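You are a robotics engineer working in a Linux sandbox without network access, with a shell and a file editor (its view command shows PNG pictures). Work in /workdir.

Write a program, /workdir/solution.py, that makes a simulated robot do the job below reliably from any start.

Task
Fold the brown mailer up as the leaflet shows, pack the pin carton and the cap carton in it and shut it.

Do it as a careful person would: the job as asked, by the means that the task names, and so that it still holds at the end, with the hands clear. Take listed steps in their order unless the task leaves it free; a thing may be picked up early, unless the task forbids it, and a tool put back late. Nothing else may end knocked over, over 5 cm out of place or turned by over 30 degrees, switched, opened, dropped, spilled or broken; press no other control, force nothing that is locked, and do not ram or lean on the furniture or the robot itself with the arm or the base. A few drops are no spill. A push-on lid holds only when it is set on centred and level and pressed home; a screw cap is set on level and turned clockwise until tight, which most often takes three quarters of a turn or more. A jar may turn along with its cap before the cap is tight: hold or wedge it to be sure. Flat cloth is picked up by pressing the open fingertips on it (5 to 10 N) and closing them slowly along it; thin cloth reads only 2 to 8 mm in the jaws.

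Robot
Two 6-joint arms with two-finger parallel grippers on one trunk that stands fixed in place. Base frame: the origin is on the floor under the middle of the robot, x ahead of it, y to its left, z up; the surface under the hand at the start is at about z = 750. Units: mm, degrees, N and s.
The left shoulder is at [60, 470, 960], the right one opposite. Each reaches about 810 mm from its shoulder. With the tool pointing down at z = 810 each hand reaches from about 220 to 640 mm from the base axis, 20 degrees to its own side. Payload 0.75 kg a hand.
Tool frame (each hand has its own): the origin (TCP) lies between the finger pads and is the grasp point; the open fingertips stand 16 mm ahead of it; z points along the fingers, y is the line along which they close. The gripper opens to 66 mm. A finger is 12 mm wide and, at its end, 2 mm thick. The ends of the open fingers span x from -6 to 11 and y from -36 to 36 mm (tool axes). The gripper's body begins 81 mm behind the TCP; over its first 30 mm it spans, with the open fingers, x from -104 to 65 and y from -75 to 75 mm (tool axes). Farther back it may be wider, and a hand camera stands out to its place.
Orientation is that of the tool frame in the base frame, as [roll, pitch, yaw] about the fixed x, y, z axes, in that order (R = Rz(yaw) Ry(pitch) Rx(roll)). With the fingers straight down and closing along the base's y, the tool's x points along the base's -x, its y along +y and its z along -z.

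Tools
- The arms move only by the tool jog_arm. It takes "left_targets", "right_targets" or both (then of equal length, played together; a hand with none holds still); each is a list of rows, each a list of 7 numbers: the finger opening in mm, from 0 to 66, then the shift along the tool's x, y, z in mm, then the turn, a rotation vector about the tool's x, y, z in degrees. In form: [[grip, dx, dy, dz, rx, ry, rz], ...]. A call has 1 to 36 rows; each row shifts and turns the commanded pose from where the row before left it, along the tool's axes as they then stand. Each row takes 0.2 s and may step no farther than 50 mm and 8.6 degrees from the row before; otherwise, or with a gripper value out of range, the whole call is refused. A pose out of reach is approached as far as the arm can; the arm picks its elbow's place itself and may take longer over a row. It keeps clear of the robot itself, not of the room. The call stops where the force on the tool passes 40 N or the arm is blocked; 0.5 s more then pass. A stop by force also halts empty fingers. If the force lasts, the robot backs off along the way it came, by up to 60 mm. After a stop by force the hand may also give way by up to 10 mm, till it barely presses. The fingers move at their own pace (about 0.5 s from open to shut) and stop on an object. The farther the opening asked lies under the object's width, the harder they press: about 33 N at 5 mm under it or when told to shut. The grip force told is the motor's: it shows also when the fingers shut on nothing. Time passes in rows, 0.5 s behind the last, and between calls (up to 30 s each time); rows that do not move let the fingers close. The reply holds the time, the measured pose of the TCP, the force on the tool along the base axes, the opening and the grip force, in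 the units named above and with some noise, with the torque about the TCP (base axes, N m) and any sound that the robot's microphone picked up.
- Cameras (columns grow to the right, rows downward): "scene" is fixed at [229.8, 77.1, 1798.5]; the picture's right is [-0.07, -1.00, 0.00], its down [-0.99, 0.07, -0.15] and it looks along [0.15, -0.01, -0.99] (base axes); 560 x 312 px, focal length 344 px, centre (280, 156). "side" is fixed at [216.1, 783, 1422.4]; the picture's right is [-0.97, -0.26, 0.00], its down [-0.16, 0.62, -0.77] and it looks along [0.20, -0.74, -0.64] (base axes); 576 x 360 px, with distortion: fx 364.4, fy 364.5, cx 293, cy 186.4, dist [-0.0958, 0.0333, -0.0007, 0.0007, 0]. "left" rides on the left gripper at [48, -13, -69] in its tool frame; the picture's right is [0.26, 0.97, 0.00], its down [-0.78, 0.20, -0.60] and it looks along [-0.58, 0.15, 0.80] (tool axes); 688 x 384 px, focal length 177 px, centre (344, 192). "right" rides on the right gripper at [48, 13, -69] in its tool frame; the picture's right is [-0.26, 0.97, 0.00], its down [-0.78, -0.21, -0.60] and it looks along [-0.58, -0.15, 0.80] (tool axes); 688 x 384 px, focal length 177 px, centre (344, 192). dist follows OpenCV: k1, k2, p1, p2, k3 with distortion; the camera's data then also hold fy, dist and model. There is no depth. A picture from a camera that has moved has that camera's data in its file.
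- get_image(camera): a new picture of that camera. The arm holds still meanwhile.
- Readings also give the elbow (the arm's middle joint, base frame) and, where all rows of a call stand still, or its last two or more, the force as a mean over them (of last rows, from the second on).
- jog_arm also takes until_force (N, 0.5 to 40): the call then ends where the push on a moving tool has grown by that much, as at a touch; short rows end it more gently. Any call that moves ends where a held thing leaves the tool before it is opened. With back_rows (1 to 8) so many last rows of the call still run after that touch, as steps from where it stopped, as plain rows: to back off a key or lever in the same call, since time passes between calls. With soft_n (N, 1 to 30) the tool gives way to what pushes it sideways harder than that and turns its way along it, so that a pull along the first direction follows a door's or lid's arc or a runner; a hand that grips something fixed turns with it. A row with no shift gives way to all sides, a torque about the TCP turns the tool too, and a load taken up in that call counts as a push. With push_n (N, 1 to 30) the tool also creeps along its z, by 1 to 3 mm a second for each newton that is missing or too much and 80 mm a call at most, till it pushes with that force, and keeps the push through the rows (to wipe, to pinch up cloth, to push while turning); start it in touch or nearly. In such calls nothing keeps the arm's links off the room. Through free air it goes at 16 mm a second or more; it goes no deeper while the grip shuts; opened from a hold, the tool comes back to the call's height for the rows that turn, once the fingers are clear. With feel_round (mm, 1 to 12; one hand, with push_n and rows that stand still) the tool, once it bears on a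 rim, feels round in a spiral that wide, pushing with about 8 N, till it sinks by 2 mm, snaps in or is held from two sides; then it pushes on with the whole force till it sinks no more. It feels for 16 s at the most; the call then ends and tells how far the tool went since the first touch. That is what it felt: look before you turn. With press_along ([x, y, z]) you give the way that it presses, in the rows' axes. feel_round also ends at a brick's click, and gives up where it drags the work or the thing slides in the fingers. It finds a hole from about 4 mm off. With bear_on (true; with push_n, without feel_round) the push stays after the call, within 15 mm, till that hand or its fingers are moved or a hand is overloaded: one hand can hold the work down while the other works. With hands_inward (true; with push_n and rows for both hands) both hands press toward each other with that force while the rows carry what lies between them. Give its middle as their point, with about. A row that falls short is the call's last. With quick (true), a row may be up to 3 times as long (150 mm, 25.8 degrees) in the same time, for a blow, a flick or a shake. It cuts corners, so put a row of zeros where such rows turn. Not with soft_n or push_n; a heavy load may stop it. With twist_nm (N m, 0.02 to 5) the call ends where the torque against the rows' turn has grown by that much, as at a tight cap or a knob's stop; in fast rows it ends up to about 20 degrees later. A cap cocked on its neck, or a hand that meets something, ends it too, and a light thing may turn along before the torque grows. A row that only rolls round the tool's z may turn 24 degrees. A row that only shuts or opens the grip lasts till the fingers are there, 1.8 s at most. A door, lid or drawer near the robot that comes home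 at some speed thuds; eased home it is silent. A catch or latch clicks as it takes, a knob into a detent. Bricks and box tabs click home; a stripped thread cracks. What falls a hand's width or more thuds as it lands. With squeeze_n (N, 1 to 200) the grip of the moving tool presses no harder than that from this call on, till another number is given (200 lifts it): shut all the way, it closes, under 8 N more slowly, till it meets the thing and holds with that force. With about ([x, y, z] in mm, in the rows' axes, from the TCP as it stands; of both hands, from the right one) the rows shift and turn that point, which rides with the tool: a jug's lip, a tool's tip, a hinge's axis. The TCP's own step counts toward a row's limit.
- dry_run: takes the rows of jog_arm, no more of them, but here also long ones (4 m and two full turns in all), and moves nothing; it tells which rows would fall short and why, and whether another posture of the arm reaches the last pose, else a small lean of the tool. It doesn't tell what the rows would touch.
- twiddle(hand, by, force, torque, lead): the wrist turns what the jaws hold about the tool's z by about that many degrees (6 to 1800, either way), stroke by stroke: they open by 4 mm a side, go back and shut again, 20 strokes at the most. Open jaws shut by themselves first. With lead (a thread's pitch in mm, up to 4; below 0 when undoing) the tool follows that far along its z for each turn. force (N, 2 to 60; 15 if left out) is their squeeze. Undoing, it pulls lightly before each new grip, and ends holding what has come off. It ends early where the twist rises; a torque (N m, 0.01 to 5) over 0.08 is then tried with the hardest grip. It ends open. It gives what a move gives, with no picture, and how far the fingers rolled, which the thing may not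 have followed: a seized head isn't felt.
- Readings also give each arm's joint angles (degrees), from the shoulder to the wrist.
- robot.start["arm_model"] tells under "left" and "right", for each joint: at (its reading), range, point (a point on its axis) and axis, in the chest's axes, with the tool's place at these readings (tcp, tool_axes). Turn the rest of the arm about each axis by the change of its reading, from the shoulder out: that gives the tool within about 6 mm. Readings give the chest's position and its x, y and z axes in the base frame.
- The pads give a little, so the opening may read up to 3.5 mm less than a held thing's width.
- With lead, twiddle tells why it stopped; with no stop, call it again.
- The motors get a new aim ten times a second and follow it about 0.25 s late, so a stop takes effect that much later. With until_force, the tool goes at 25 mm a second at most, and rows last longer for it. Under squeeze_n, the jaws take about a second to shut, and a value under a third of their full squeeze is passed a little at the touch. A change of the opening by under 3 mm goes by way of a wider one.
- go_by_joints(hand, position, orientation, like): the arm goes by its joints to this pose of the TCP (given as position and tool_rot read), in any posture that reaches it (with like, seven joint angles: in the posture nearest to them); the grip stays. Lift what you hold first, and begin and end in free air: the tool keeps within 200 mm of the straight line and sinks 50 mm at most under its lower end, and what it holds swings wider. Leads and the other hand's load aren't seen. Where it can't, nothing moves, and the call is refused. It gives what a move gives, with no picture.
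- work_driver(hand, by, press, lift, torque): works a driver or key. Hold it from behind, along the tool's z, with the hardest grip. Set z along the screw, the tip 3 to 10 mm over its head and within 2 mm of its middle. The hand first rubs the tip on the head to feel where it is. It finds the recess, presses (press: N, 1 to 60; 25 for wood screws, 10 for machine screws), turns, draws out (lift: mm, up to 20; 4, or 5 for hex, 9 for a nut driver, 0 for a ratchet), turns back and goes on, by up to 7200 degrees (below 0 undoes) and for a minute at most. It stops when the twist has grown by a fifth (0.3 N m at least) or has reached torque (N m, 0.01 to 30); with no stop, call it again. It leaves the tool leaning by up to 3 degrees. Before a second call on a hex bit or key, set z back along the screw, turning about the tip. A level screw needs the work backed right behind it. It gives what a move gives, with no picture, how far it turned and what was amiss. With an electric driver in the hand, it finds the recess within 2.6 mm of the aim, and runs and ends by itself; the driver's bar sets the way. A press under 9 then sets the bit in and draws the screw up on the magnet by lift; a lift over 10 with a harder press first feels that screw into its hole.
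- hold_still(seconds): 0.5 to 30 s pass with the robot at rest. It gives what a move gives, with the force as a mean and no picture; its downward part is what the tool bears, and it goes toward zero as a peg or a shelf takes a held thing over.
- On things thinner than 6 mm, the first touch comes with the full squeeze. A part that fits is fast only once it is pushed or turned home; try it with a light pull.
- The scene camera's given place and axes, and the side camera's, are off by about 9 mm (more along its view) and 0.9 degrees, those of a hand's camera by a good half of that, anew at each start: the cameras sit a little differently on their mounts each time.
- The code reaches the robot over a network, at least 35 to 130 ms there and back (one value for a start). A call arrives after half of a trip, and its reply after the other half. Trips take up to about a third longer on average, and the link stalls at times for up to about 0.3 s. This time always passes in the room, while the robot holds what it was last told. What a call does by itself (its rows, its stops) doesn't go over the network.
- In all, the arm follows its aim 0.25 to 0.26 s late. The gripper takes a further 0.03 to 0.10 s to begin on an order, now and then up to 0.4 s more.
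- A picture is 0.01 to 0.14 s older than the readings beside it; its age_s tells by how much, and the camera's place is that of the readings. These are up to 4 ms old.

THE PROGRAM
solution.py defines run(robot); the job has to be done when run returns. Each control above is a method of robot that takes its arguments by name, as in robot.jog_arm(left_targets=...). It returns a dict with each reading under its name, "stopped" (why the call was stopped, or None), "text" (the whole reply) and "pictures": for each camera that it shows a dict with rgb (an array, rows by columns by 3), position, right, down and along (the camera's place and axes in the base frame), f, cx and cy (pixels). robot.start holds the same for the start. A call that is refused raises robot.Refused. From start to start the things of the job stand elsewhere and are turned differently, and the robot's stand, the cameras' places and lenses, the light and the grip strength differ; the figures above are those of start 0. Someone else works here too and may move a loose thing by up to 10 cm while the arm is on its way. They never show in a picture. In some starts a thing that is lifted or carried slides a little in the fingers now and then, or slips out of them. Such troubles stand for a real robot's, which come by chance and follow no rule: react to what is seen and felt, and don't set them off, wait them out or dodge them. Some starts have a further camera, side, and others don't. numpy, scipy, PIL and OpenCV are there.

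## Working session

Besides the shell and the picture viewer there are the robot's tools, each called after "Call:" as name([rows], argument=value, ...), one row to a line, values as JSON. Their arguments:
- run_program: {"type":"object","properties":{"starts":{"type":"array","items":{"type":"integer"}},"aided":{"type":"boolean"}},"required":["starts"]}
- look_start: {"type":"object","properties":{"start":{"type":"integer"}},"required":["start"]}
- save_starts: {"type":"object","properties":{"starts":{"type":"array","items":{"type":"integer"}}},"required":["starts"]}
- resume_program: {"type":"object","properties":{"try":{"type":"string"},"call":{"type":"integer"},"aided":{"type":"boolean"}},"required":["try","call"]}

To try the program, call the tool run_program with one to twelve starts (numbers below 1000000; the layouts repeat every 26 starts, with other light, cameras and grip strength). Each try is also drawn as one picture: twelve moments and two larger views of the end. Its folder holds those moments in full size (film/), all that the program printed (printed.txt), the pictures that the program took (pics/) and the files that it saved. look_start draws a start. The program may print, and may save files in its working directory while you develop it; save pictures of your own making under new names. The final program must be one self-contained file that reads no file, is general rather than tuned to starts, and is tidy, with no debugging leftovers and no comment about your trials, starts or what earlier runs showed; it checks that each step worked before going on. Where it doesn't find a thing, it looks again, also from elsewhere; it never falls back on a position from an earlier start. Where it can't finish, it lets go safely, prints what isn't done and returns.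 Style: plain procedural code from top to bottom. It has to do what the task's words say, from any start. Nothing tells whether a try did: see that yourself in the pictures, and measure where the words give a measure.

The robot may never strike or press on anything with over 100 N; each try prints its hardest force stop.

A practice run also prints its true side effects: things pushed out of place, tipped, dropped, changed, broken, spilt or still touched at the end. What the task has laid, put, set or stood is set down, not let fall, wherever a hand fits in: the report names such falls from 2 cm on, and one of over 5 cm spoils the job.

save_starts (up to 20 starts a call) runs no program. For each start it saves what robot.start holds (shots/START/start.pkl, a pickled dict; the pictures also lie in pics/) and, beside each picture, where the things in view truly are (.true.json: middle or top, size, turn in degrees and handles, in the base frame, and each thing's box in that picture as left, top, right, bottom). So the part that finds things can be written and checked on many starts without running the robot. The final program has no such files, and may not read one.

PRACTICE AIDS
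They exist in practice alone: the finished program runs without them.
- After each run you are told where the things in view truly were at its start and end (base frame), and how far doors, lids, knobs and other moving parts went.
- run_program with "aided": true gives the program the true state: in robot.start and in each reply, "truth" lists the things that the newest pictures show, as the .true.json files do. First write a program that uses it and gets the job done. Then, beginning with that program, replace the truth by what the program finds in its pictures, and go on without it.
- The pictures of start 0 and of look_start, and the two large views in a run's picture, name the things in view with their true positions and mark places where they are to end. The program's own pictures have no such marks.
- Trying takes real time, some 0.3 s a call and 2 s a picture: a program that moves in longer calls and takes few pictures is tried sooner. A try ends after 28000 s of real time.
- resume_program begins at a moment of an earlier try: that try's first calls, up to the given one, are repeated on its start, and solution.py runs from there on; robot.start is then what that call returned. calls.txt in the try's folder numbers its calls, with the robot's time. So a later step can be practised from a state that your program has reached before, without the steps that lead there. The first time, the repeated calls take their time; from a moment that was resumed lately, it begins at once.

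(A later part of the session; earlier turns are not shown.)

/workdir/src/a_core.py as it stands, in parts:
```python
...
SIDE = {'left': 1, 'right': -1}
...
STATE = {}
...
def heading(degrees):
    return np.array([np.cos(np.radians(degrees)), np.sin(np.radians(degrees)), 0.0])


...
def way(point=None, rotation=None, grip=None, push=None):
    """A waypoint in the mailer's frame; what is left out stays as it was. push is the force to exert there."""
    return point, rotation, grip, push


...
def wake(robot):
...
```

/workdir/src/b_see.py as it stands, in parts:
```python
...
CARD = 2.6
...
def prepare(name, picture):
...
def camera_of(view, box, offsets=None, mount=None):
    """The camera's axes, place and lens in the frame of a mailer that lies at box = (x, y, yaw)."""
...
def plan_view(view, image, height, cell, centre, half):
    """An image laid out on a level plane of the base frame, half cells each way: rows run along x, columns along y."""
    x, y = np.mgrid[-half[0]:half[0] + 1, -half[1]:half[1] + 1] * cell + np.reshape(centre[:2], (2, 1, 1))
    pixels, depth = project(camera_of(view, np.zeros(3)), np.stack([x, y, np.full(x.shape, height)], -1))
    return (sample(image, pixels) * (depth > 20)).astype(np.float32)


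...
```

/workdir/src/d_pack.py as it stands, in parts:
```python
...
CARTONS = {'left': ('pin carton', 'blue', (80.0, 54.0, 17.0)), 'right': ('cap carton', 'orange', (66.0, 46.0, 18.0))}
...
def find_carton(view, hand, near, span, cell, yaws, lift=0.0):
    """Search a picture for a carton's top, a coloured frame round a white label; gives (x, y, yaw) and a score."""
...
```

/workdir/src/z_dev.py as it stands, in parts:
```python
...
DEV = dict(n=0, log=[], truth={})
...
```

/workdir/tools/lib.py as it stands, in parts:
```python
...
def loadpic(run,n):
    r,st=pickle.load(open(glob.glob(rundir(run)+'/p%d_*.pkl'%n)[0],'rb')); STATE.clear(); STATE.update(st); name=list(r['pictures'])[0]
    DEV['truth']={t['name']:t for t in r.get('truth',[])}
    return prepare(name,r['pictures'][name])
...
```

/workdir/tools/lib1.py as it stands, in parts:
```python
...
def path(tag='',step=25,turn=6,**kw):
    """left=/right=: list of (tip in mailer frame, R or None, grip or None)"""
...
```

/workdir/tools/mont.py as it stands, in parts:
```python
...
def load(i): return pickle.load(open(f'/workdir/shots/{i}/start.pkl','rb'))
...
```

```bash
cd /workdir && W=190 ./lg 62.20 8 99 'Lfe|Rfe|Lbe|Rbe' | head -40; echo; W=190 ./lg 62.22 7 99 'Lfe|Rfe|Lbe|Rbe' | head -60
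```

```text
338 LOC s (386.0 -0.8 2.2) sh0.76 {b=85 f=89} [-7 1 1 y0] 
341 LOC s+l (385.9 -0.8 2.4) sh0.75 {b=86 f=90 Lin=98 Lout=90 Ltop=82 Rin=98 Rout=90 Rtop=82 Rw=13} [-7 1 1 y0] Lin=102 Lout=90 Ltop=77 Rlidw=11 b=86 f=89
343 packed (-46 -69 0) 0.02 [-7 1 1 y0] Lin=102 Lout=90 Ltop=77 Rlidw=11 Rtop=79 b=86 f=89
343 packed (-48 -73 0) 0.00 [-7 1 1 y0] Lin=102 Lout=90 Ltop=77 Rlidw=11 Rtop=79 b=86 f=89
345 seek (560 273 90) 0.62 [-7 1 1 y0] 
347 sight (1 2 0) 0.74 [-7 1 1 y0] Lin=102 Lout=90 Ltop=77 b=86 f=89
349 sight (0 0 0) 0.76 [-7 1 1 y0] Lin=102 Lout=90 Ltop=77 b=86 f=89
351 grasp l(187 267 6) e(0.3 -0.9 0.5) F(3 -2 3) g53.5 [-7 1 1 y0] Lin=102 Lout=90 Ltop=77 b=86 f=89
352 lift l(185 268 19) e(-1.5 -0.6 -2.0) F(-1 0 -2) g53.5 [-7 1 1 y0] Lin=102 Lout=90 Ltop=77 b=86 f=89
353 LOC s (386.1 -0.6 2.2) sh0.74 {b=86 f=90} [-7 1 1 y0] Lin=102 Lout=90 Ltop=77 b=86 f=89
355 above l(-0 32 78) e(-0.2 1.2 -1.9) F(-0 1 -2) g53.5 [-47 -135 1 y31] Lin=102 Llidw=1 Lout=90 Ltop=77 Rlidw=11 b=86 f=89 lid=2
356 sight (2 0 0) 0.70 [-47 -135 1 y31] Lin=102 Llidw=1 Lout=90 Ltop=77 Rlidw=11 b=86 f=89 lid=2
357 down l(-1 26 9) e(-0.3 -1.2 1.0) F(1 -3 -4) g53.5 [-8 -216 47 y70 t64] Lin=94 Llidw=3 Lout=90 Ltop=85 Rlidw=9 Rtop=80 b=83 lid=34 tuck=1
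358 open l(-2 29 7) e(-1.4 1.2 -0.0) F(-1 2 -0) [-7 -216 48 y70 t65] Lin=94 Llidw=3 Lout=90 Ltop=85 Rlidw=9 Rtop=80 b=83 lid=34 tuck=1
360 out l(-30 149 131) e(0.5 -1.3 1.1) F(1 -2 -0) [7 -175 75 y70 t107] Lin=94 Llidw=3 Lout=90 Ltop=85 Rtop=80 b=83 f=89 lid=32 tuck=1
362 packed (-2 32 0) 0.54 [7 -175 75 y70 t107] Lin=94 Llidw=3 Lout=90 Ltop=85 Rtop=80 b=83 f=89 lid=32 tuck=1
== mark s9 call 363
364 LOC s (391.5 -111.3 21.3) sh0.39 {b=83 f=90} [-15 -62 75 y51 t107] Lin=94 Lout=90 Rin=99 Rout=90 b=83 f=89
!! pack the cap carton: the mailer is not seen as it should be
364  [-15 -62 75 y51 t107] Lin=94 Lout=90 Rin=99 Rout=90 b=83 f=89
367 LOC s (390.5 -111.6 20.5) sh0.37 {b=82 f=90} [-13 -63 75 y51 t107] Lin=94 Lout=90 Rin=99 Rout=90 b=83 f=89
!! pack the cap carton: the mailer is not seen as it should be
367  [-13 -63 75 y51 t107] Lin=94 Lout=90 Rin=99 Rout=90 b=83 f=89
GAVE UP 10 pack the cap carton

263 LOC s (380.9 -2.2 0.7) sh0.97 {b=84 f=88 lid=7 tuck=-2} [3 0 1 y0] Lin=102 Lout=90 Ltop=77 b=86 f=89 lid=4
265 LOC s (381.1 -2.4 0.6) sh0.97 {b=84 f=87 lid=7 tuck=-2} [3 0 1 y0] Lin=102 Lout=90 Ltop=77 Rlidw=16 b=86 f=89 lid=4
268 clamp l(-55 26 24) e(-1.5 0.8 -0.5) F(1 -2 -1) g2.0 [3 -1 5 y0 t2] Lin=102 Lout=90 Ltop=77 b=86 f=89 lid=4
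269 press l(-56 27 22) e(-3.2 1.4 -2.2) F(0 -4 14) g2.1 [2 0 5 y0 t4] Lin=102 Lout=90 Ltop=77 b=86 f=88 lid=4
273 LOC s+r (380.3 -2.9 0.7) sh0.70 {b=85 f=88 Lin=98 Lout=90 Ltop=82 lid=7 Rw=16 tuck=-2} [3 1 2 y0] Lin=102 Lout=90 Ltop=77 b=86 f=88 lid=4
276 prop r(49 -102 121) e(1.8 -1.9 -0.5) F(-1 -1 -1) [3 1 2 y-1] Lin=102 Lout=90 Ltop=77 Rlidw=20 b=87 f=88 lid=6
278 nudged r(96 -211 115) e(1.2 -1.0 0.7) F(1 -1 -1) [3 1 2 y-1] Lin=102 Lout=90 Ltop=77 Rlidw=16 b=87 f=88 lid=6
282 down r(-25 -221 0) e(0.6 -0.6 0.2) F(-4 -5 10) [3 1 2 y-1] Lin=102 Lout=90 Ltop=77 b=87 f=88
283 edge r(-25 -210 1) e(0.9 1.0 0.5) F(1 -11 2) [3 2 2 y-1] Lin=102 Lout=90 Ltop=77 b=87 f=89
284 lift r(-25 -209 3) e(0.7 0.6 -1.1) F(1 -8 -1) [3 2 1 y-1] Lin=102 Lout=90 Ltop=77 Rout=2 b=87 f=89
285 peel -0.4 r(-25 -190 46) e(0.8 0.8 1.2) F(-0 -5 5) [3 3 1 y-1] Lin=102 Lout=90 Ltop=77 Rin=36 Rlidw=16 Rtop=14 f=89
287 set r(-25 -213 45) e(0.7 0.9 -1.2) F(2 0 -0) [3 3 2 y-1] Lin=102 Lout=90 Ltop=77 Rin=16 Rlidw=16 b=87 f=89
290 down r(-26 -221 0) e(-0.0 -1.0 0.2) F(-3 -5 8) [3 3 2 y-1] Lin=102 Lout=90 Ltop=77 Rin=16 b=87 f=89
291 edge r(-36 -195 2) e(-9.6 16.4 2.0) F(-1 -0 0) [3 3 2 y-2] Lin=102 Lout=90 Ltop=77 Rin=18 b=87 f=89
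292 lift r(-35 -191 7) e(-9.3 16.1 2.2) F(0 0 -1) [3 3 2 y-2] Lin=102 Lout=90 Ltop=77 Rin=19 Rout=3 Rtop=2 b=87 f=89
293 peel 6.6 r(-34 -179 43) e(-7.7 9.0 -0.8) F(1 0 -1) [3 3 2 y-2] Lin=102 Lout=90 Ltop=77 Rin=30 Rlidw=16 Rout=12 Rtop=8 f=89
295 set r(-27 -211 47) e(-0.6 2.1 0.9) F(2 2 -0) [3 3 2 y-2] Lin=102 Lout=90 Ltop=77 Rin=17 Rlidw=16 b=87 f=89
297 low r(1 -204 2) e(1.4 -3.3 0.7) F(-1 -1 0) [3 2 2 y-2] Lin=102 Lout=90 Ltop=77 Rin=17 b=87 f=89 lid=5
299 over r(8 -52 74) e(6.2 -0.1 6.7) F(1 0 1) [5 5 1 y0] Lin=102 Lout=90 Ltop=77 Rin=35 Rlidw=96 Rout=90 Rtop=44 f=89
302 comb r(6 -54 59) e(2.5 0.6 5.6) F(1 0 2) [5 4 1 y0] Lin=102 Lout=90 Ltop=77 Rin=34 Rlidw=75 Rout=88 Rtop=73 f=89
303 comb r(8 -60 47) e(2.7 0.3 5.8) F(-1 -1 2) [5 4 1 y0] Lin=102 Lout=90 Ltop=77 Rin=54 Rlidw=75 Rout=88 Rtop=81 f=89
304 comb r(10 -66 37) e(2.1 1.4 3.7) F(0 -1 1) [5 4 1 y0] Lin=102 Lout=90 Ltop=77 Rin=75 Rlidw=75 Rout=89 Rtop=83 f=89
306 pinch r(13 -81 27) e(2.4 -3.3 3.0) F(-2 -4 5) g8.0 [7 6 1 y0] Lin=102 Lout=90 Ltop=77 Rin=111 Rlidw=75 Rout=90 Rtop=69 f=89
307 out r(13 -81 28) e(2.1 2.3 3.7) F(1 1 5) g8.6 [7 6 2 y0] Lin=102 Lout=90 Ltop=77 Rin=117 Rlidw=75 Rout=90 Rtop=63 f=89
308 in r(11 -82 27) e(-0.2 2.2 2.8) F(1 2 -0) g9.2 [6 5 2 y-1] Lin=102 Lout=90 Ltop=77 Rin=104 Rlidw=75 Rout=90 Rtop=76 f=89
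309 out r(11 -81 28) e(-0.4 2.0 4.4) F(-1 1 6) g10.8 [6 5 2 y-1] Lin=102 Lout=90 Ltop=77 Rin=120 Rlidw=75 Rout=90 Rtop=58 f=89
   # 310 heard: click
310 in r(11 -83 26) e(-0.5 1.7 2.3) F(-2 -1 0) g9.7 [6 4 2 y-1] Lin=102 Lout=90 Ltop=77 Rin=101 Rlidw=75 Rout=90 Rtop=80 f=89
311 locked r(-15 -150 130) e(-0.3 -0.2 -0.3) F(1 -0 -2) [6 4 2 y-1] Lin=102 Lout=90 Ltop=77 Rin=107 Rlidw=75 Rout=90 Rtop=72 b=82 f=89
314 LOC s+r (408.1 1.8 -21.7) sh0.47 {b=85 f=88 Lin=98 Lout=90 Ltop=82 lid=8 Rin=98 Rout=88 Rtop=82 Rw=17 tuck=-5} [-20 -9 2 y22] Lin=102 Lout=90 Ltop=77 Rin=107 Rout=90 Rtop=72 b=82 f=89 li
== mark s8 call 314
318 LOC s (383.9 -2.0 0.3) sh0.92 {b=79 f=88 lid=5 tuck=-6} [2 2 1 y0] 
321 LOC s+l (383.7 -1.7 0.5) sh0.80 {b=79 f=90 Lin=98 Lout=90 Ltop=82 lid=3 Rin=98 Rout=90 Rtop=82 Rw=17 tuck=-5} [2 2 1 y-1] Lin=102 Lout=90 Ltop=77 b=82 f=89 lid=-1
323 packed (-44 72 0) 0.03 [2 2 1 y-1] Lin=102 Lout=90 Ltop=77 Rlidw=75 Rtop=72 b=82 f=89 lid=-1
323 packed (23 60 0) 0.00 [2 2 1 y-1] Lin=102 Lout=90 Ltop=77 Rlidw=75 Rtop=72 b=82 f=89 lid=-1
325 seek (557 261 90) 0.61 [2 2 1 y-1] 
327 sight (2 5 0) 0.74 [2 2 1 y-1] Lin=102 Lout=90 Ltop=77 b=82 f=89 lid=-1
329 sight (-1 1 0) 0.72 [2 2 1 y-1] Lin=102 Lout=90 Ltop=77 b=82 f=89 lid=-1
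331 grasp l(174 267 4) e(-2.3 0.1 -1.7) F(0 -2 -0) g53.4 [2 2 1 y-1] Lin=102 Lout=90 Ltop=77 b=82 f=89 lid=-1
332 lift l(173 268 16) e(-4.0 1.2 -4.9) F(2 -1 -3) g53.4 [2 2 1 y-1] Lin=102 Lout=90 Ltop=77 b=82 f=89 lid=-1
333 LOC s (383.6 -1.6 0.2) sh0.91 {b=80 f=88 lid=3 tuck=-5} [2 2 1 y0] Lin=102 Lout=90 Ltop=77 b=82 f=89 lid=-1
335 above l(-7 34 79) e(-7.5 3.7 -1.3) F(-3 3 -2) g53.4 [-46 -140 1 y34] Lin=102 Llidw=1 Lout=90 Ltop=77 Rlidw=75 b=83 f=89 lid=2
336 sight (0 0 0) 0.71 [-46 -140 1 y34] Lin=102 Llidw=1 Lout=90 Ltop=77 Rlidw=75 b=83 f=89 lid=2
337 down l(-2 31 6) e(-2.6 3.3 -1.0) F(-1 3 -1) g53.4 [-101 -194 38 y33 t46] Lin=102 Llidw=1 Lout=90 Ltop=77 Rlidw=75 b=83 f=89
338 open l(-1 31 6) e(-1.9 3.2 -1.2) F(-1 1 0) [-101 -201 41 y33 t51] Lin=102 Llidw=2 Lout=90 Ltop=77 Rlidw=75 b=83 f=89
340 out l(-34 152 129) e(-3.7 2.3 -1.5) F(0 -0 -0) [-72 -182 53 y34 t84] Lin=102 Llidw=1 Lout=90 Ltop=77 f=89
342 packed (-3 35 0) 0.62 [-72 -182 53 y34 t84] Lin=102 Llidw=1 Lout=90 Ltop=77 f=89
== mark s9 call 343
344 LOC s (347.0 -114.5 -28.5) sh0.50 {b=74 f=88 tuck=-5} [2 -78 53 y63 t84] Rin=108 Rlidw=74 Rout=90 Rtop=71 b=84 f=89
345 LOC s (340.0 -110.5 -34.4) sh0.48 {b=74 f=88 tuck=-5} [18 -76 53 y68 t84] Rin=108 Rlidw=74 Rout=90 Rtop=71 b=84 f=89
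347 LOC s (334.9 -108.9 -38.4) sh0.49 {b=73 f=90 tuck=-5} [29 -73 53 y72 t84] Lin=102 Lout=90 Ltop=77 Rin=108 Rout=90 Rtop=71 b=84 f=89
350 clamp r(-53 -26 24) e(-0.2 -0.5 0.3) F(-0 0 -1) [32 -50 53 y63 t87] Lin=102 Lout=90 Ltop=77 Rin=108 Rout=90 b=86 f=89
!! pack the cap carton: the right hand cannot reach there
350  [-49 -168 53 y25 t87] Lin=102 Lout=90 Ltop=77 Rin=108 Rout=90 b=86 f=89
356 LOC s (363.6 -103.4 -42.9) sh0.48 {b=74 f=91 tuck=-5} [19 -71 53 y68 t87] Rin=108 Rlidw=74 Rout=90 Rtop=71 b=86 f=89
357 LOC s (362.7 -101.8 -44.0) sh0.48 {b=74 f=93 tuck=-5} [22 -71 53 y69 t87] Rin=108 Rlidw=74 Rout=90 Rtop=71 b=86 f=89
359 LOC s (362.1 -100.8 -44.1) sh0.45 {b=74 f=94 tuck=-5} [23 -71 53 y69 t87] Lin=102 Lout=90 Ltop=77 Rin=108 Rout=90 Rtop=71 b=86 f=89
362 clamp r(-54 -26 23) e(-0.6 -0.6 -0.8) F(-0 1 -1) [25 -47 53 y59 t88] Lin=102 Lout=90 Ltop=77 Rout=56 b=88 f=89
!! pack the cap carton: the right hand cannot reach there
362  [-31 -152 53 y15 t88] Lin=102 Lout=90 Ltop=77 Rout=56 b=88 f=89
```

```bash
cd /workdir && W=190 ./lg 62.13 -1 99 | tail -22; ls runs/062_start13 | head -50
```

```text
29 LOC s (350.2 -63.8 7.1) sh1.01 {} [-3 2 1 y0] 
30 seek (374 228 174) 0.65 [-3 2 1 y0] 
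32 sight (2 1 0) 0.77 [-3 2 1 y0] 
34 sight (-1 -1 0) 0.76 [-3 2 1 y0] 
36 grasp l(62 286 7) e(1.1 -0.4 1.3) F(-0 -0 0) g53.5 [-3 2 1 y0] 
37 lift l(61 287 18) e(-0.1 0.8 -3.4) F(2 -2 -4) g53.5 [-3 2 1 y0] 
39 parked l(249 302 7) e(-0.4 -1.3 1.5) F(-3 1 -2) g53.5 [-3 2 1 y0] 
42 seek (560 264 90) 0.71 [-3 2 1 y0] 
== mark s1 call 42
43 LOC s (350.2 -63.8 7.1) sh1.01 {} [-3 2 1 y0] 
44 seek (530 -258 72) 0.24 [-3 2 1 y0] 
46 seek (527 -264 78) 0.35 [-3 2 1 y0] 
49 seek (527 -252 78) 0.54 [-3 2 1 y0] 
!! move the cap carton aside: the cap carton is not to be seen
50  [-3 2 1 y0] 
53 LOC s (350.2 -63.8 7.1) sh1.01 {} [-3 2 1 y0] 
54 seek (530 -258 72) 0.24 [-3 2 1 y0] 
56 seek (527 -264 72) 0.36 [-3 2 1 y0] 
59 seek (527 -252 78) 0.51 [-3 2 1 y0] 
!! move the cap carton aside: the cap carton is not to be seen
60  [-3 2 1 y0] 
GAVE UP 2 move the cap carton aside
calls.txt
film
film.png
log.pkl
log.txt
mark_s0.pkl
mark_s1.pkl
p11_left.pkl
p13_left.pkl
p15_left.pkl
p18_right.pkl
p20_right.pkl
p22_right.pkl
p24_right.pkl
p26_right.pkl
p28_scene.pkl
p29_scene.pkl
p30_scene.pkl
p32_left.pkl
p34_left.pkl
p42_scene.pkl
p43_scene.pkl
p44_scene.pkl
p46_right.pkl
p49_left.pkl
p53_scene.pkl
p54_scene.pkl
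p56_right.pkl
p59_left.pkl
p5_scene.pkl
p7_left.pkl
p9_left.pkl
pics
printed.txt
solution.py
```

```bash
cd /workdir && python3 tools/v.py 62.13 2 1.0 44:330,40,450,120 46 49 46:200,100,500,300
```

```text
(no output)
```

View /workdir/view/a.png

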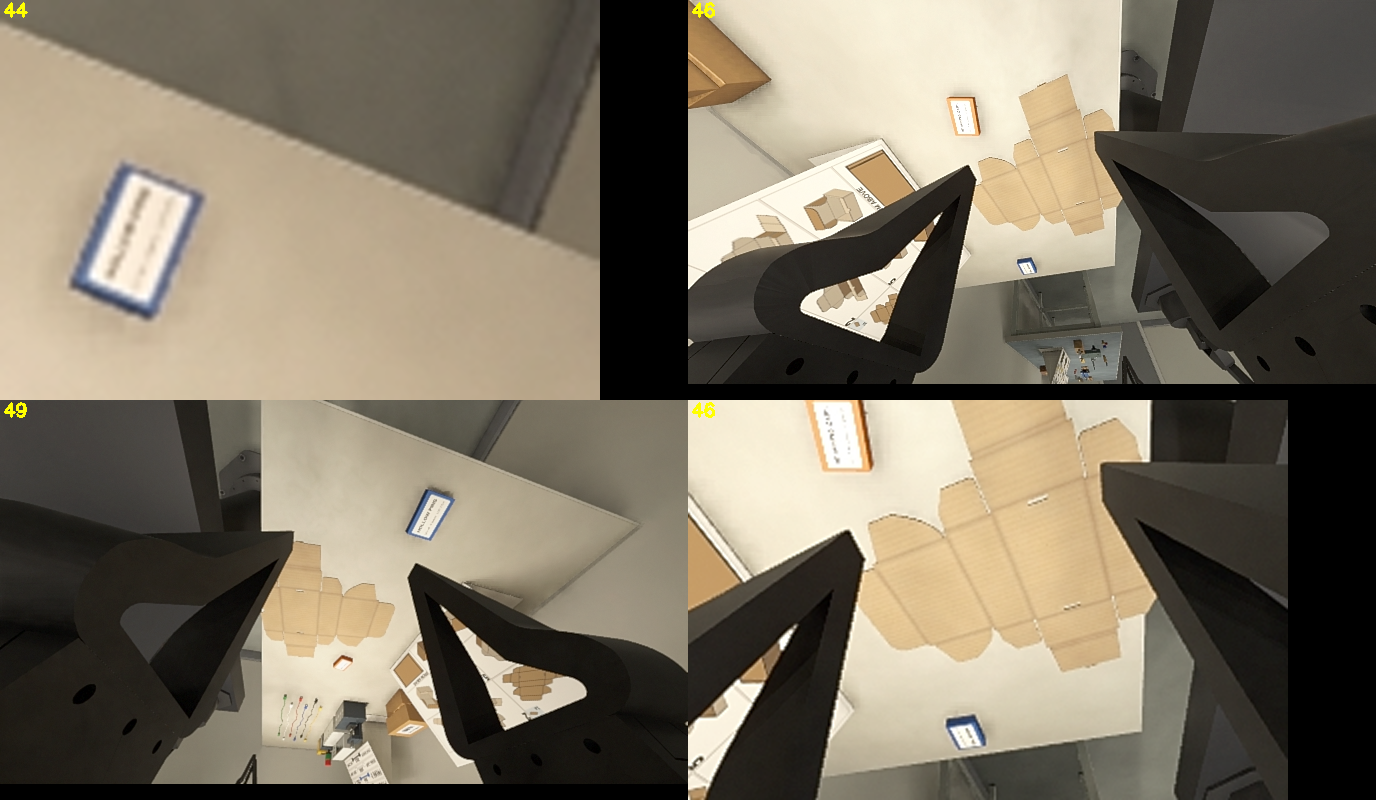

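```bash
cd /workdir && cat tools/lib.py | head -60; python3 tools/v.py 62.13 2 1.0 44 44:100,60,300,200 46:240,80,320,150
```

```text
import glob,pickle,sys
exec(''.join(open(f).read() for f in sorted(glob.glob('/workdir/src/[a-z]_*.py'))))
def loadlog(run): return pickle.load(open(rundir(run)+'/log.pkl','rb'))
def loadpic(run,n):
    r,st=pickle.load(open(glob.glob(rundir(run)+'/p%d_*.pkl'%n)[0],'rb')); STATE.clear(); STATE.update(st); name=list(r['pictures'])[0]
    DEV['truth']={t['name']:t for t in r.get('truth',[])}
    return prepare(name,r['pictures'][name])
_t=open('/workdir/tools/clear.py').read().split('\n',2)[2]; exec(_t[:_t.index('def check(')])
from scipy.spatial import cKDTree
def replay(run,first,last,ang=None,pic=None):
    """distances hand-hand and hand-card at the logged (measured) poses"""
    pics=sorted(int(f.split('/p')[-1].split('_')[0]) for f in glob.glob(rundir(run)+'/p*_*.pkl'))
    for n,k,h,r in loadlog(run):
        if not first<=n<=last: continue
        nx=[p for p in pics if p>n]
        st=pickle.load(open(glob.glob(rundir(run)+'/p%d_*.pkl'%(pic or (nx[0] if nx else pics[-1])))[0],'rb'))[1]
        STATE.update(st); STATE.update(h); STATE['reply']=r
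        B={}
        for hand in SIDE:
            p,R,J,_=forward(hand,true_joints(hand)); B[hand]={k:v@R.T+p for k,v in body(opening(hand)).items()}
            ball=np.vstack([np.eye(3),-np.eye(3)])*35; B[hand]['arm']=(np.linspace(J[3],J[2],8)[:,None]+ball).reshape(-1,3)
        d=sorted((cKDTree(Q).query(P)[0].min(),a,b) for a,P in B['left'].items() for b,Q in B['right'].items())
        s='%d hh '%n+' '.join('%s/%s %d'%(a,b,x) for x,a,b in d[:3] if x<30)
        angles={**STATE['angles'],**{t['name'][13:].replace('lid wing','wing'):t['now'] for t in r.get('truth',[]) if 'now' in t}}
        poses=panel_poses(ang or angles)
        for hand in SIDE:
            hits=[]
            for k,P in B[hand].items():
                if k[0]=='t': continue
                P=(P-[*STATE['box'][:2],TABLE])@box_axes()
                for nm,o in OUTLINES.items():
                    x=plate_dist((P-poses[nm][1])@poses[nm][0],o).min()
                    if x<6: hits.append('%s/%s %d'%(k,nm.replace('left ','L').replace('right ','R'),x))
            s+=' | %s %s F%s '%(hand[0],f0(where(hand)),f0(felt(hand)))+', '.join(hits)
        print(s)
```

View /workdir/view/a.png

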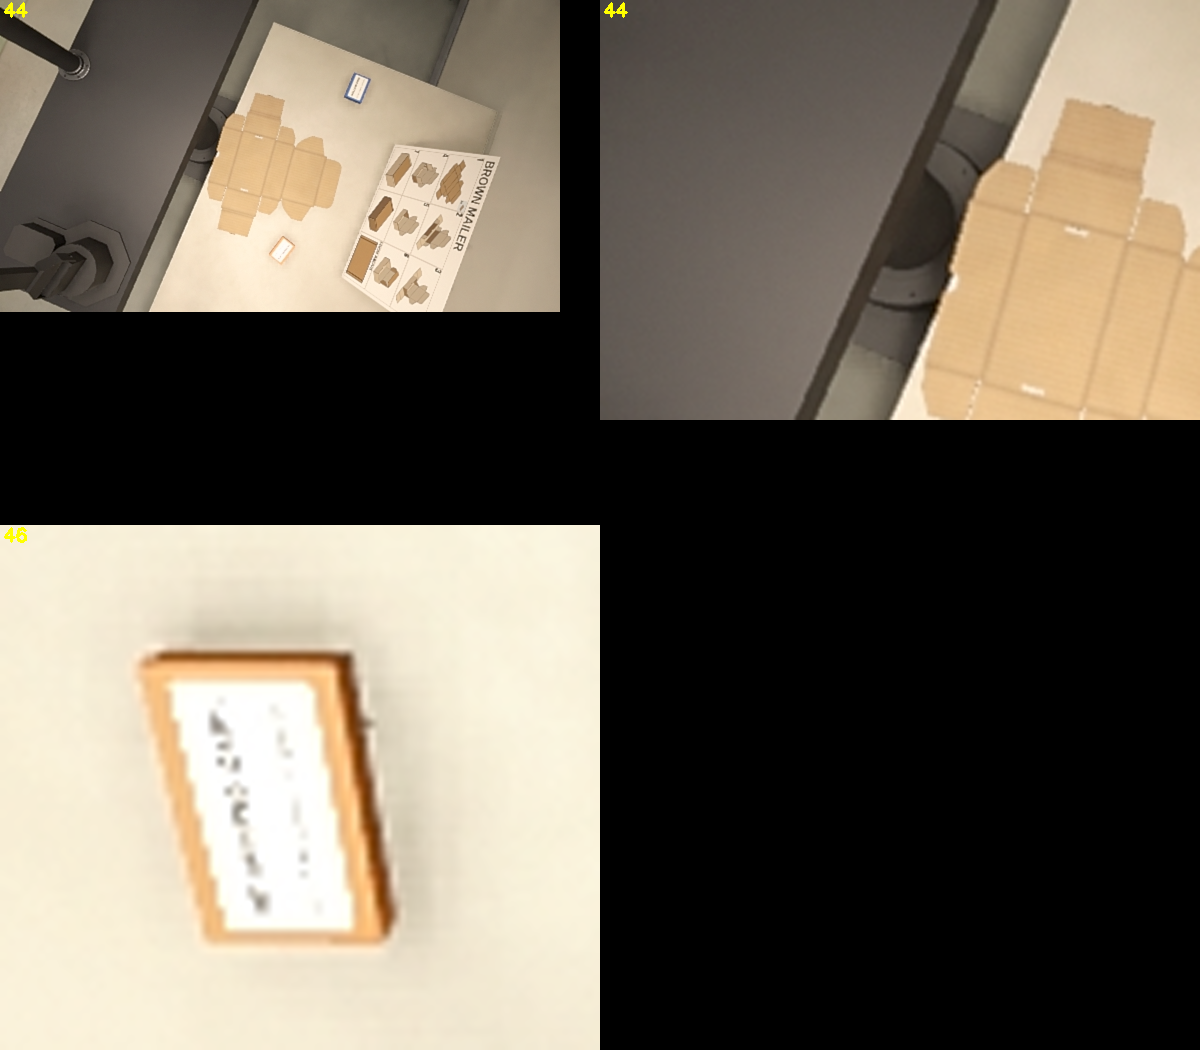

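Call:
save_starts(starts=[100,101,102,103,104,105,106,107,108,109,110,111,112,113,114,115,116,117,118,119])

```text
shots/100: start.pkl, pics/000_scene.true.json, pics/000_right.true.json, pics/000_left.true.json, pics/000_side.true.json
shots/101: start.pkl, pics/000_scene.true.json, pics/000_right.true.json, pics/000_left.true.json, pics/000_side.true.json
shots/102: start.pkl, pics/000_scene.true.json, pics/000_right.true.json, pics/000_left.true.json, pics/000_side.true.json
shots/103: start.pkl, pics/000_scene.true.json, pics/000_right.true.json, pics/000_left.true.json, pics/000_side.true.json
shots/104: start.pkl, pics/000_scene.true.json, pics/000_right.true.json, pics/000_left.true.json, pics/000_side.true.json
shots/105: start.pkl, pics/000_scene.true.json, pics/000_right.true.json, pics/000_left.true.json, pics/000_side.true.json
shots/106: start.pkl, pics/000_scene.true.json, pics/000_right.true.json, pics/000_left.true.json, pics/000_side.true.json
shots/107: start.pkl, pics/000_scene.true.json, pics/000_right.true.json, pics/000_left.true.json, pics/000_side.true.json
shots/108: start.pkl, pics/000_scene.true.json, pics/000_right.true.json, pics/000_left.true.json, pics/000_side.true.json
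shots/109: start.pkl, pics/000_scene.true.json, pics/000_right.true.json, pics/000_left.true.json, pics/000_side.true.json
shots/110: start.pkl, pics/000_scene.true.json, pics/000_right.true.json, pics/000_left.true.json, pics/000_side.true.json
shots/111: start.pkl, pics/000_scene.true.json, pics/000_right.true.json, pics/000_left.true.json, pics/000_side.true.json
shots/112: start.pkl, pics/000_scene.true.json, pics/000_right.true.json, pics/000_left.true.json, pics/000_side.true.json
shots/113: start.pkl, pics/000_scene.true.json, pics/000_right.true.json, pics/000_left.true.json, pics/000_side.true.json
shots/114: start.pkl, pics/000_scene.true.json, pics/000_right.true.json, pics/000_left.true.json, pics/000_side.true.json
shots/115: start.pkl, pics/000_scene.true.json, pics/000_right.true.json, pics/000_left.true.json, pics/000_side.true.json
shots/116: start.pkl, pics/000_scene.true.json, pics/000_right.true.json, pics/000_left.true.json, pics/000_side.true.json
shots/117: start.pkl, pics/000_scene.true.json, pics/000_right.true.json, pics/000_left.true.json, pics/000_side.true.json
shots/118: start.pkl, pics/000_scene.true.json, pics/000_right.true.json, pics/000_left.true.json, pics/000_side.true.json
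shots/119: start.pkl, pics/000_scene.true.json, pics/000_right.true.json, pics/000_left.true.json, pics/000_side.true.json
```

```bash
cd /workdir && ls shots | tr '\n' ' '; ls shots/3 shots/3/pics; python3 - <<'E'
import json,glob
for f in glob.glob('/workdir/shots/3/pics/*scene*.true.json'): print(open(f).read()[:1200])
E
nproc
```

```text
0 1 10 100 101 102 103 104 105 106 107 108 109 11 110 111 112 113 114 115 116 117 118 119 12 13 14 15 16 17 18 19 2 20 21 22 23 24 25 3 4 5 6 7 8 9 shots/3:
pics
start.pkl

shots/3/pics:
000_left.json
000_left.png
000_left.true.json
000_right.json
000_right.png
000_right.true.json
000_scene.json
000_scene.png
000_scene.true.json
000_side.json
000_side.png
000_side.true.json
{"time_s": 0.0, "things": [{"name": "brown mailer", "centre": [359.0, -51.0, 751.0], "size": [176.0, 103.0, 3.0], "yaw": -94.0, "tilt": 0, "foot_top_z": [750.0, 753.0], "box": [283, 147, 351, 210]}, {"name": "pin carton", "centre": [306.0, 294.0, 758.0], "size": [80.0, 54.0, 17.0], "yaw": 57.0, "tilt": 0, "foot_top_z": [750.0, 767.0], "box": [202, 111, 227, 141]}, {"name": "brown mailer inside", "top": [363.0, -51.0, 753.0], "size": [132.0, 76.0], "yaw": -94.0}, {"name": "cap carton", "centre": [465.0, -283.0, 759.0], "size": [66.0, 46.0, 18.0], "yaw": 7.0, "tilt": 0, "foot_top_z": [750.0, 768.0], "box": [391, 183, 404, 207]}, {"name": "brown mailer left wall top", "centre": [368.0, 99.0, 751.0], "moves": "turns", "axis": [1.0, -0.06, 0.0], "pivot": [368.0, 96.0, 751.0], "now": -0.0, "shut_open": [90.0, 0.0], "box": [267, 140, 284, 160]}, {"name": "brown mailer right wall top", "centre": [349.0, -202.0, 751.0], "moves": "turns", "axis": [-1.0, 0.06, 0.0], "pivot": [349.0, -198.0, 751.0], "now": -0.0, "shut_open": [90.0, 0.0], "box": [348, 197, 369, 224]}, {"name":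 "brown mailer left inner wall", "centre": [370.0, 131.0, 751.0], "handles": [[372.0, 153.0, 751.0]], "moves": "turns", 
2
```

```bash
cd /workdir && cat > /tmp/c1.py <<'E'
import sys; sys.path.insert(0,'/workdir/tools')
exec(open('/workdir/tools/lib.py').read())
import json,os
def chans(picture):
    rgb=picture['rgb']; smooth = cv2.GaussianBlur(rgb.astype(np.float32), (0, 0), 0.7) + 6
    return np.log(smooth[...,0]/smooth[...,2]), np.log(smooth[...,0]/smooth[...,1]), smooth.max(2)
for s in sorted(int(x) for x in os.listdir('/workdir/shots')):
    st=pickle.load(open(f'/workdir/shots/{s}/start.pkl','rb'))
    class Rb: start=st
    wake(Rb)
    pic_=st['pictures']['scene']; T={t['name']:t for t in json.load(open(f'/workdir/shots/{s}/pics/000_scene.true.json'))['things']}
    v=prepare('scene',pic_)
    out='%3d '%s
    for hand in SIDE:
        t=T.get(CARTONS[hand][0])
        if not t: out+=' hidden        |'; continue
        p,sc=find_carton(v,hand,(440,0),(240,590),3.0,range(0,180,6))
        out+=' %.2f d%4d |'%(sc,np.linalg.norm(p[:2]-t['centre'][:2]))
    t=T.get('cap carton')
    if t:
        w,r,l=chans(pic_); b=t['box']; sl=np.s_[max(0,b[1]-4):b[3]+4,max(0,b[0]-4):b[2]+4]
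        tab=(np.abs(v['brown'])<0.12)&(l>80); card=(v['brown']>0.7)&(v['brown']<1.4)&(l>80)
        out+=' capred %.2f capbrown %.2f cardred %.2f light %d'%(np.percentile(r[sl],90)-np.median(r[tab]),np.percentile(v['brown'][sl],90),np.median(r[card])-np.median(r[tab]),np.median(l[sl]))
    print(out)
E
python3 /tmp/c1.py
```

```text
  0  0.69 d  22 | 0.39 d  23 | capred 0.16 capbrown 0.65 cardred 0.15 light 219
  1  0.47 d  13 | 0.69 d  16 | capred 0.26 capbrown 1.23 cardred 0.15 light 191
  2  0.39 d 949 | 0.62 d  17 | capred 0.19 capbrown 0.91 cardred 0.15 light 196
  3  0.71 d  13 | 0.36 d 247 | capred 0.19 capbrown 0.80 cardred 0.15 light 58
  4  0.45 d   6 | 0.50 d   3 | capred 0.13 capbrown 0.66 cardred 0.12 light 220
  5  0.68 d  23 | 0.55 d  31 | capred 0.17 capbrown 0.79 cardred 0.14 light 218
  6  0.64 d  11 | 0.71 d  11 | capred 0.24 capbrown 1.00 cardred 0.15 light 190
  7  0.42 d  10 | 0.67 d  17 | capred 0.22 capbrown 1.09 cardred 0.13 light 199
  8  0.66 d  11 | 0.60 d  13 | capred 0.23 capbrown 0.88 cardred 0.16 light 153
  9  0.71 d  12 | 0.54 d  16 | capred 0.19 capbrown 0.83 cardred 0.15 light 214
 10  0.63 d  13 | 0.45 d   8 | capred 0.15 capbrown 0.72 cardred 0.15 light 240
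 11  0.70 d  21 | 0.71 d  13 | capred 0.24 capbrown 0.99 cardred 0.15 light 171
 12  0.66 d  41 | 0.67 d  40 | capred 0.25 capbrown 1.09 cardred 0.15 light 216
 13  0.62 d   9 | 0.20 d 192 | capred 0.08 capbrown 0.39 cardred 0.13 light 255
 14  0.45 d  11 | 0.49 d   7 | capred 0.22 capbrown 0.93 cardred 0.15 light 162
 15  0.70 d   4 | 0.46 d   8 | capred 0.19 capbrown 0.87 cardred 0.14 light 221
 16  0.41 d  20 | 0.73 d  19 | capred 0.27 capbrown 1.26 cardred 0.16 light 162Traceback (most recent call last):
  File "/tmp/c1.py", line 21, in <module>
    w,r,l=chans(pic_); b=t['box']; sl=np.s_[max(0,b[1]-4):b[3]+4,max(0,b[0]-4):b[2]+4]
                         ~^^^^^^^
KeyError: 'box'
```

```bash
cd /workdir && cat > /tmp/c2.py <<'E'
import sys; sys.path.insert(0,'/workdir/tools')
exec(open('/workdir/tools/lib.py').read())
import json,os
def channel(picture,view,kind):
    rgb=picture['rgb']; smooth = cv2.GaussianBlur(rgb.astype(np.float32), (0, 0), 0.7) + 6
    w,r,l=np.log(smooth[...,0]/smooth[...,2]), np.log(smooth[...,0]/smooth[...,1]), smooth.max(2)
    table=(np.abs(view['brown'])<0.11)&(l>80); L=np.percentile(l[table],70)
    if kind=='old': return view['orange']
    if kind=='warm': return np.clip(view['brown'],0,1.6)/1.6*(l>0.5*L)
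    if kind=='red': return np.clip((r-np.median(r[table]))/0.35,0,1)*(l>0.5*L)
    if kind=='red6': return np.clip((r-np.median(r[table])-0.03)/0.35,0,1)*(l>0.6*L)
def scores_of(view,img, hand, near, span, cell, yaws, lift=0.0, hat=27, reg=0.003, margin=None):
    _, colour, (length, width, height) = CARTONS[hand]
    half, reach = int(56 / cell), (np.array(span) / cell).astype(int)
    plan = plan_view(view, img, height + lift, cell, near, half + reach)
    if hat: n=int(hat/cell)|1; plan=cv2.morphologyEx(plan,cv2.MORPH_TOPHAT,cv2.getStructuringElement(cv2.MORPH_ELLIPSE,(n,n)))
    x, y = np.mgrid[-half:half + 1, -half:half + 1] * cell
    blur = max(cell, 0.6 * np.linalg.norm(camera_of(view, [*near[:2], 0])[1]) / view['lens'][0])
    best=None
    for yaw in yaws:
        along, across = (np.abs(x * way[0] + y * way[1]) for way in (heading(yaw), heading(yaw + 90)))
        top, label = (np.clip(0.5 + np.minimum(share * length / 2 - along, share * width / 2 - across) / blur / 2.5, 0, 1) for share in (1.0, 0.78))
        m=np.ones_like(top) if margin is None else (np.minimum(length/2-along,width/2-across)>-margin)*1.0
        frame = ((top - label - ((top - label)*m).sum()/m.sum())*m).astype(np.float32)
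        power = cv2.matchTemplate(plan ** 2, m.astype(np.float32), cv2.TM_CCORR)
        s = cv2.matchTemplate(plan, frame, cv2.TM_CCORR) / np.sqrt((power + reg * m.sum()) * (frame ** 2).sum())
        best=s if best is None else np.maximum(best,s)
    X,Y=np.mgrid[-reach[0]:reach[0]+1,-reach[1]:reach[1]+1]*cell
    return best,X+near[0],Y+near[1]
V=[('old',0,.003,None),('warm',27,.002,None),('red',27,.002,None),('red6',27,.001,None),('red6',21,.001,18),('warm',21,.001,18)]
if __name__=='__main__':
  R=[]
  for s in sorted(int(x) for x in os.listdir('/workdir/shots')):
    st=pickle.load(open(f'/workdir/shots/{s}/start.pkl','rb'))
    class Rb: start=st
    wake(Rb)
    pic_=st['pictures']['scene']; T={t['name']:t for t in json.load(open(f'/workdir/shots/{s}/pics/000_scene.true.json'))['things']}
    v=prepare('scene',pic_); t=T.get('cap carton')
    if not t or 'box' not in t: continue
    row=[]
    for kind,hat,reg,mg in V:
        S,X,Y=scores_of(v,channel(pic_,v,kind),'right',(440,0),(240,590),3.0,range(0,180,9),0,hat,reg,mg)
        d=np.hypot(X-t['centre'][0],Y-t['centre'][1]); row.append((S[d<50].max(),S[d>70].max()))
    R.append(row)
    if min(a-b for a,b in row)<0.2: print(s,' '.join('%.2f/%.2f'%x for x in row))
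  R=np.array(R); print(np.percentile(R[:,:,0],[0,10,50],axis=0).round(2).tolist(),R[:,:,1].max(0).round(2).tolist())
E
time python3 /tmp/c2.py
```

```text
0 0.39/0.39 0.51/0.39 0.53/0.38 0.54/0.39 0.51/0.36 0.49/0.37
3 0.30/0.36 0.35/0.34 0.36/0.34 0.34/0.38 0.33/0.37 0.35/0.34
4 0.50/0.39 0.63/0.39 0.63/0.38 0.65/0.39 0.60/0.36 0.60/0.38
5 0.55/0.41 0.61/0.37 0.62/0.37 0.62/0.39 0.57/0.36 0.56/0.35
8 0.60/0.41 0.63/0.40 0.62/0.39 0.62/0.41 0.59/0.38 0.60/0.39
9 0.54/0.38 0.59/0.38 0.61/0.35 0.61/0.37 0.60/0.35 0.59/0.37
10 0.45/0.38 0.51/0.40 0.52/0.38 0.52/0.37 0.48/0.34 0.47/0.39
13 0.16/0.20 0.58/0.33 0.56/0.31 0.57/0.26 0.55/0.27 0.56/0.39
14 0.49/0.37 0.54/0.37 0.55/0.35 0.54/0.37 0.51/0.35 0.51/0.35
15 0.47/0.37 0.53/0.38 0.53/0.35 0.52/0.36 0.49/0.34 0.49/0.36
19 0.57/0.40 0.59/0.40 0.62/0.38 0.62/0.40 0.58/0.38 0.57/0.38
21 0.49/0.42 0.55/0.39 0.59/0.38 0.60/0.39 0.53/0.37 0.50/0.38
22 0.46/0.24 0.45/0.21 0.45/0.19 0.48/0.20 0.44/0.21 0.42/0.27
23 0.60/0.30 0.60/0.33 0.59/0.31 0.59/0.33 0.53/0.33 0.54/0.35
24 0.54/0.40 0.55/0.39 0.57/0.36 0.58/0.38 0.55/0.34 0.53/0.37
101 0.40/0.36 0.47/0.38 0.47/0.38 0.44/0.38 0.42/0.37 0.46/0.38
102 0.59/0.32 0.58/0.33 0.58/0.36 0.63/0.36 0.58/0.37 0.56/0.38
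104 0.57/0.33 0.58/0.36 0.58/0.36 0.59/0.36 0.56/0.36 0.56/0.39
107 0.45/0.37 0.54/0.43 0.54/0.40 0.55/0.39 0.52/0.39 0.52/0.47
109 0.59/0.39 0.61/0.40 0.63/0.38 0.64/0.39 0.59/0.37 0.57/0.38
117 0.45/0.39 0.56/0.40 0.56/0.39 0.58/0.39 0.54/0.36 0.54/0.38
[[0.16, 0.35, 0.36, 0.34, 0.33, 0.35], [0.45, 0.52, 0.53, 0.52, 0.49, 0.49], [0.6, 0.63, 0.63, 0.64, 0.59, 0.58]] [0.42, 0.43, 0.4, 0.41, 0.4, 0.47]
real	0m11.678s
user	0m11.732s
sys	0m0.108s
```

```bash
cd /workdir && cat > /tmp/c3.py <<'E'
exec(open('/tmp/c2.py').read().split("if __name__")[0])
V=[('old',0,.003,None),('red',27,.002,None),('red',39,.002,None),('red6',27,.002,None),('warm',27,.002,None)]
for d in sorted(glob.glob('/workdir/runs/06[012]_*')):
    if not os.path.exists(d+'/log.txt'): continue
    run=d.split('/')[-1].replace('_start','.'); seen=set()
    for line in open(d+'/log.txt'):
        w=line.split()
        if len(w)>1 and w[1] in('sight','packed','seek') and w[0] not in seen:
            seen.add(w[0])
            f=glob.glob(d+'/p%s_*.pkl'%w[0])
            if not f: continue
            name=f[0].split('_')[-1][:-4]
            if name=='scene' or (name=='left' and w[1]=='sight'): continue
            v=loadpic(run,int(w[0])); r=pickle.load(open(f[0],'rb'))[0]; pic_=r['pictures'][name]
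            t=DEV['truth'].get('cap carton')
            if not t: continue
            c=np.array(t['centre']); row=[]
            for kind,hat,reg,mg in V:
                if w[1]=='packed': S,X,Y=scores_of(v,channel(pic_,v,kind),'right',STATE['box'],(45,75),1.5,STATE['box'][2]+np.arange(-90,90,6),CARD,hat,reg,mg)
                elif w[1]=='seek': S,X,Y=scores_of(v,channel(pic_,v,kind),'right',(440,0),(240,590),3.0,range(0,180,6),0,hat,reg,mg)
                else: S,X,Y=scores_of(v,channel(pic_,v,kind),'right',c,(120,120),3.0,t['yaw']+np.arange(-90,90,6),c[2]-759,hat,reg,mg)
                D=np.hypot(X-c[0],Y-c[1]); row.append((S[D<20].max() if (D<20).any() else 0,S[D>30].max()))
            print(run,w[0],w[1],name[0],' '.join('%.2f/%.2f'%x for x in row))
E
time python3 /tmp/c3.py
```

```text
062.1 46 sight r 0.70/0.33 0.79/0.30 0.78/0.31 0.80/0.31 0.79/0.32
062.1 48 sight r 0.60/0.39 0.69/0.33 0.69/0.34 0.64/0.38 0.69/0.34
062.1 325 packed l 0.00/0.00 0.00/0.26 0.00/0.25 0.00/0.27 0.00/0.27
062.1 349 packed l 0.00/0.00 0.00/0.29 0.00/0.30 0.00/0.26 0.00/0.30
062.1 368 packed l 0.00/0.00 0.00/0.35 0.00/0.35 0.00/0.32 0.00/0.34
062.1 375 packed r 0.00/0.00 0.00/0.26 0.00/0.28 0.00/0.28 0.00/0.27
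062.1 379 sight r 0.69/0.30 0.80/0.30 0.80/0.30 0.80/0.29 0.80/0.29
062.1 381 sight r 0.66/0.30 0.77/0.29 0.77/0.29 0.74/0.30 0.77/0.28
062.1 388 sight r 0.54/0.38 0.49/0.39 0.49/0.39 0.56/0.39 0.45/0.39
062.1 394 packed r 0.72/0.30 0.63/0.30 0.63/0.30 0.68/0.32 0.57/0.30
062.10 46 sight r 0.65/0.34 0.77/0.31 0.76/0.31 0.77/0.32 0.76/0.31
062.10 48 sight r 0.66/0.34 0.74/0.31 0.72/0.31 0.75/0.32 0.73/0.32
062.13 46 seek r 0.35/0.21 0.67/0.34 0.67/0.34 0.68/0.33 0.68/0.35
062.13 49 seek l 0.54/0.39 0.53/0.40 0.51/0.38 0.52/0.42 0.53/0.40
062.13 56 seek r 0.36/0.25 0.67/0.33 0.67/0.33 0.72/0.33 0.69/0.33
062.13 59 seek l 0.51/0.41 0.52/0.41 0.50/0.39 0.51/0.42 0.52/0.41
062.17 46 sight r 0.67/0.32 0.78/0.31 0.77/0.33 0.78/0.32 0.77/0.31
062.17 48 sight r 0.63/0.36 0.74/0.32 0.73/0.34 0.69/0.37 0.73/0.33
062.17 407 packed l 0.00/0.00 0.00/0.26 0.00/0.27 0.00/0.25 0.00/0.28
062.17 446 packed l 0.00/0.00 0.00/0.25 0.00/0.24 0.00/0.25 0.00/0.27
062.17 466 packed l 0.00/0.00 0.00/0.35 0.00/0.34 0.00/0.31 0.00/0.36
062.17 473 packed r 0.00/0.00 0.00/0.31 0.00/0.30 0.00/0.30 0.00/0.34
062.17 477 sight r 0.65/0.31 0.78/0.30 0.78/0.30 0.77/0.30 0.77/0.30
062.17 479 sight r 0.62/0.31 0.76/0.29 0.76/0.29 0.69/0.30 0.75/0.29
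062.17 486 sight r 0.56/0.39 0.53/0.37 0.53/0.37 0.57/0.35 0.49/0.38
062.17 492 packed r 0.61/0.38 0.62/0.29 0.62/0.29 0.69/0.36 0.56/0.27
062.20 343 packed l 0.00/0.00 0.00/0.25 0.00/0.26 0.00/0.27 0.00/0.26
062.20 362 packed l 0.00/0.00 0.00/0.17 0.00/0.22 0.00/0.17 0.00/0.18
062.22 323 packed l 0.00/0.00 0.00/0.32 0.00/0.31 0.00/0.31 0.00/0.33
062.22 342 packed l 0.00/0.00 0.00/0.13 0.00/0.16 0.00/0.15 0.00/0.13
062.3 61 sight r 0.65/0.32 0.78/0.31 0.78/0.31 0.78/0.31 0.77/0.31
062.3 63 sight r 0.60/0.34 0.72/0.33 0.72/0.33 0.68/0.38 0.70/0.34
062.3 342 packed l 0.00/0.00 0.00/0.33 0.00/0.33 0.00/0.29 0.00/0.35
062.3 361 packed l 0.00/0.00 0.00/0.41 0.00/0.40 0.00/0.36 0.00/0.43
062.3 368 packed r 0.00/0.00 0.00/0.30 0.00/0.30 0.00/0.30 0.00/0.32
062.3 372 sight r 0.65/0.29 0.77/0.30 0.77/0.30 0.76/0.29 0.75/0.30
062.3 374 sight r 0.60/0.30 0.74/0.30 0.74/0.30 0.68/0.30 0.72/0.29
062.3 381 sight r 0.54/0.39 0.44/0.42 0.41/0.34 0.52/0.49 0.41/0.43
062.3 387 packed r 0.57/0.29 0.54/0.28 0.54/0.29 0.63/0.29 0.47/0.31
062.7 46 sight r 0.65/0.33 0.76/0.37 0.76/0.38 0.76/0.34 0.76/0.39
062.7 48 sight r 0.69/0.33 0.76/0.44 0.74/0.40 0.75/0.40 0.75/0.46
real	0m7.853s
user	0m7.620s
sys	0m0.147s
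```

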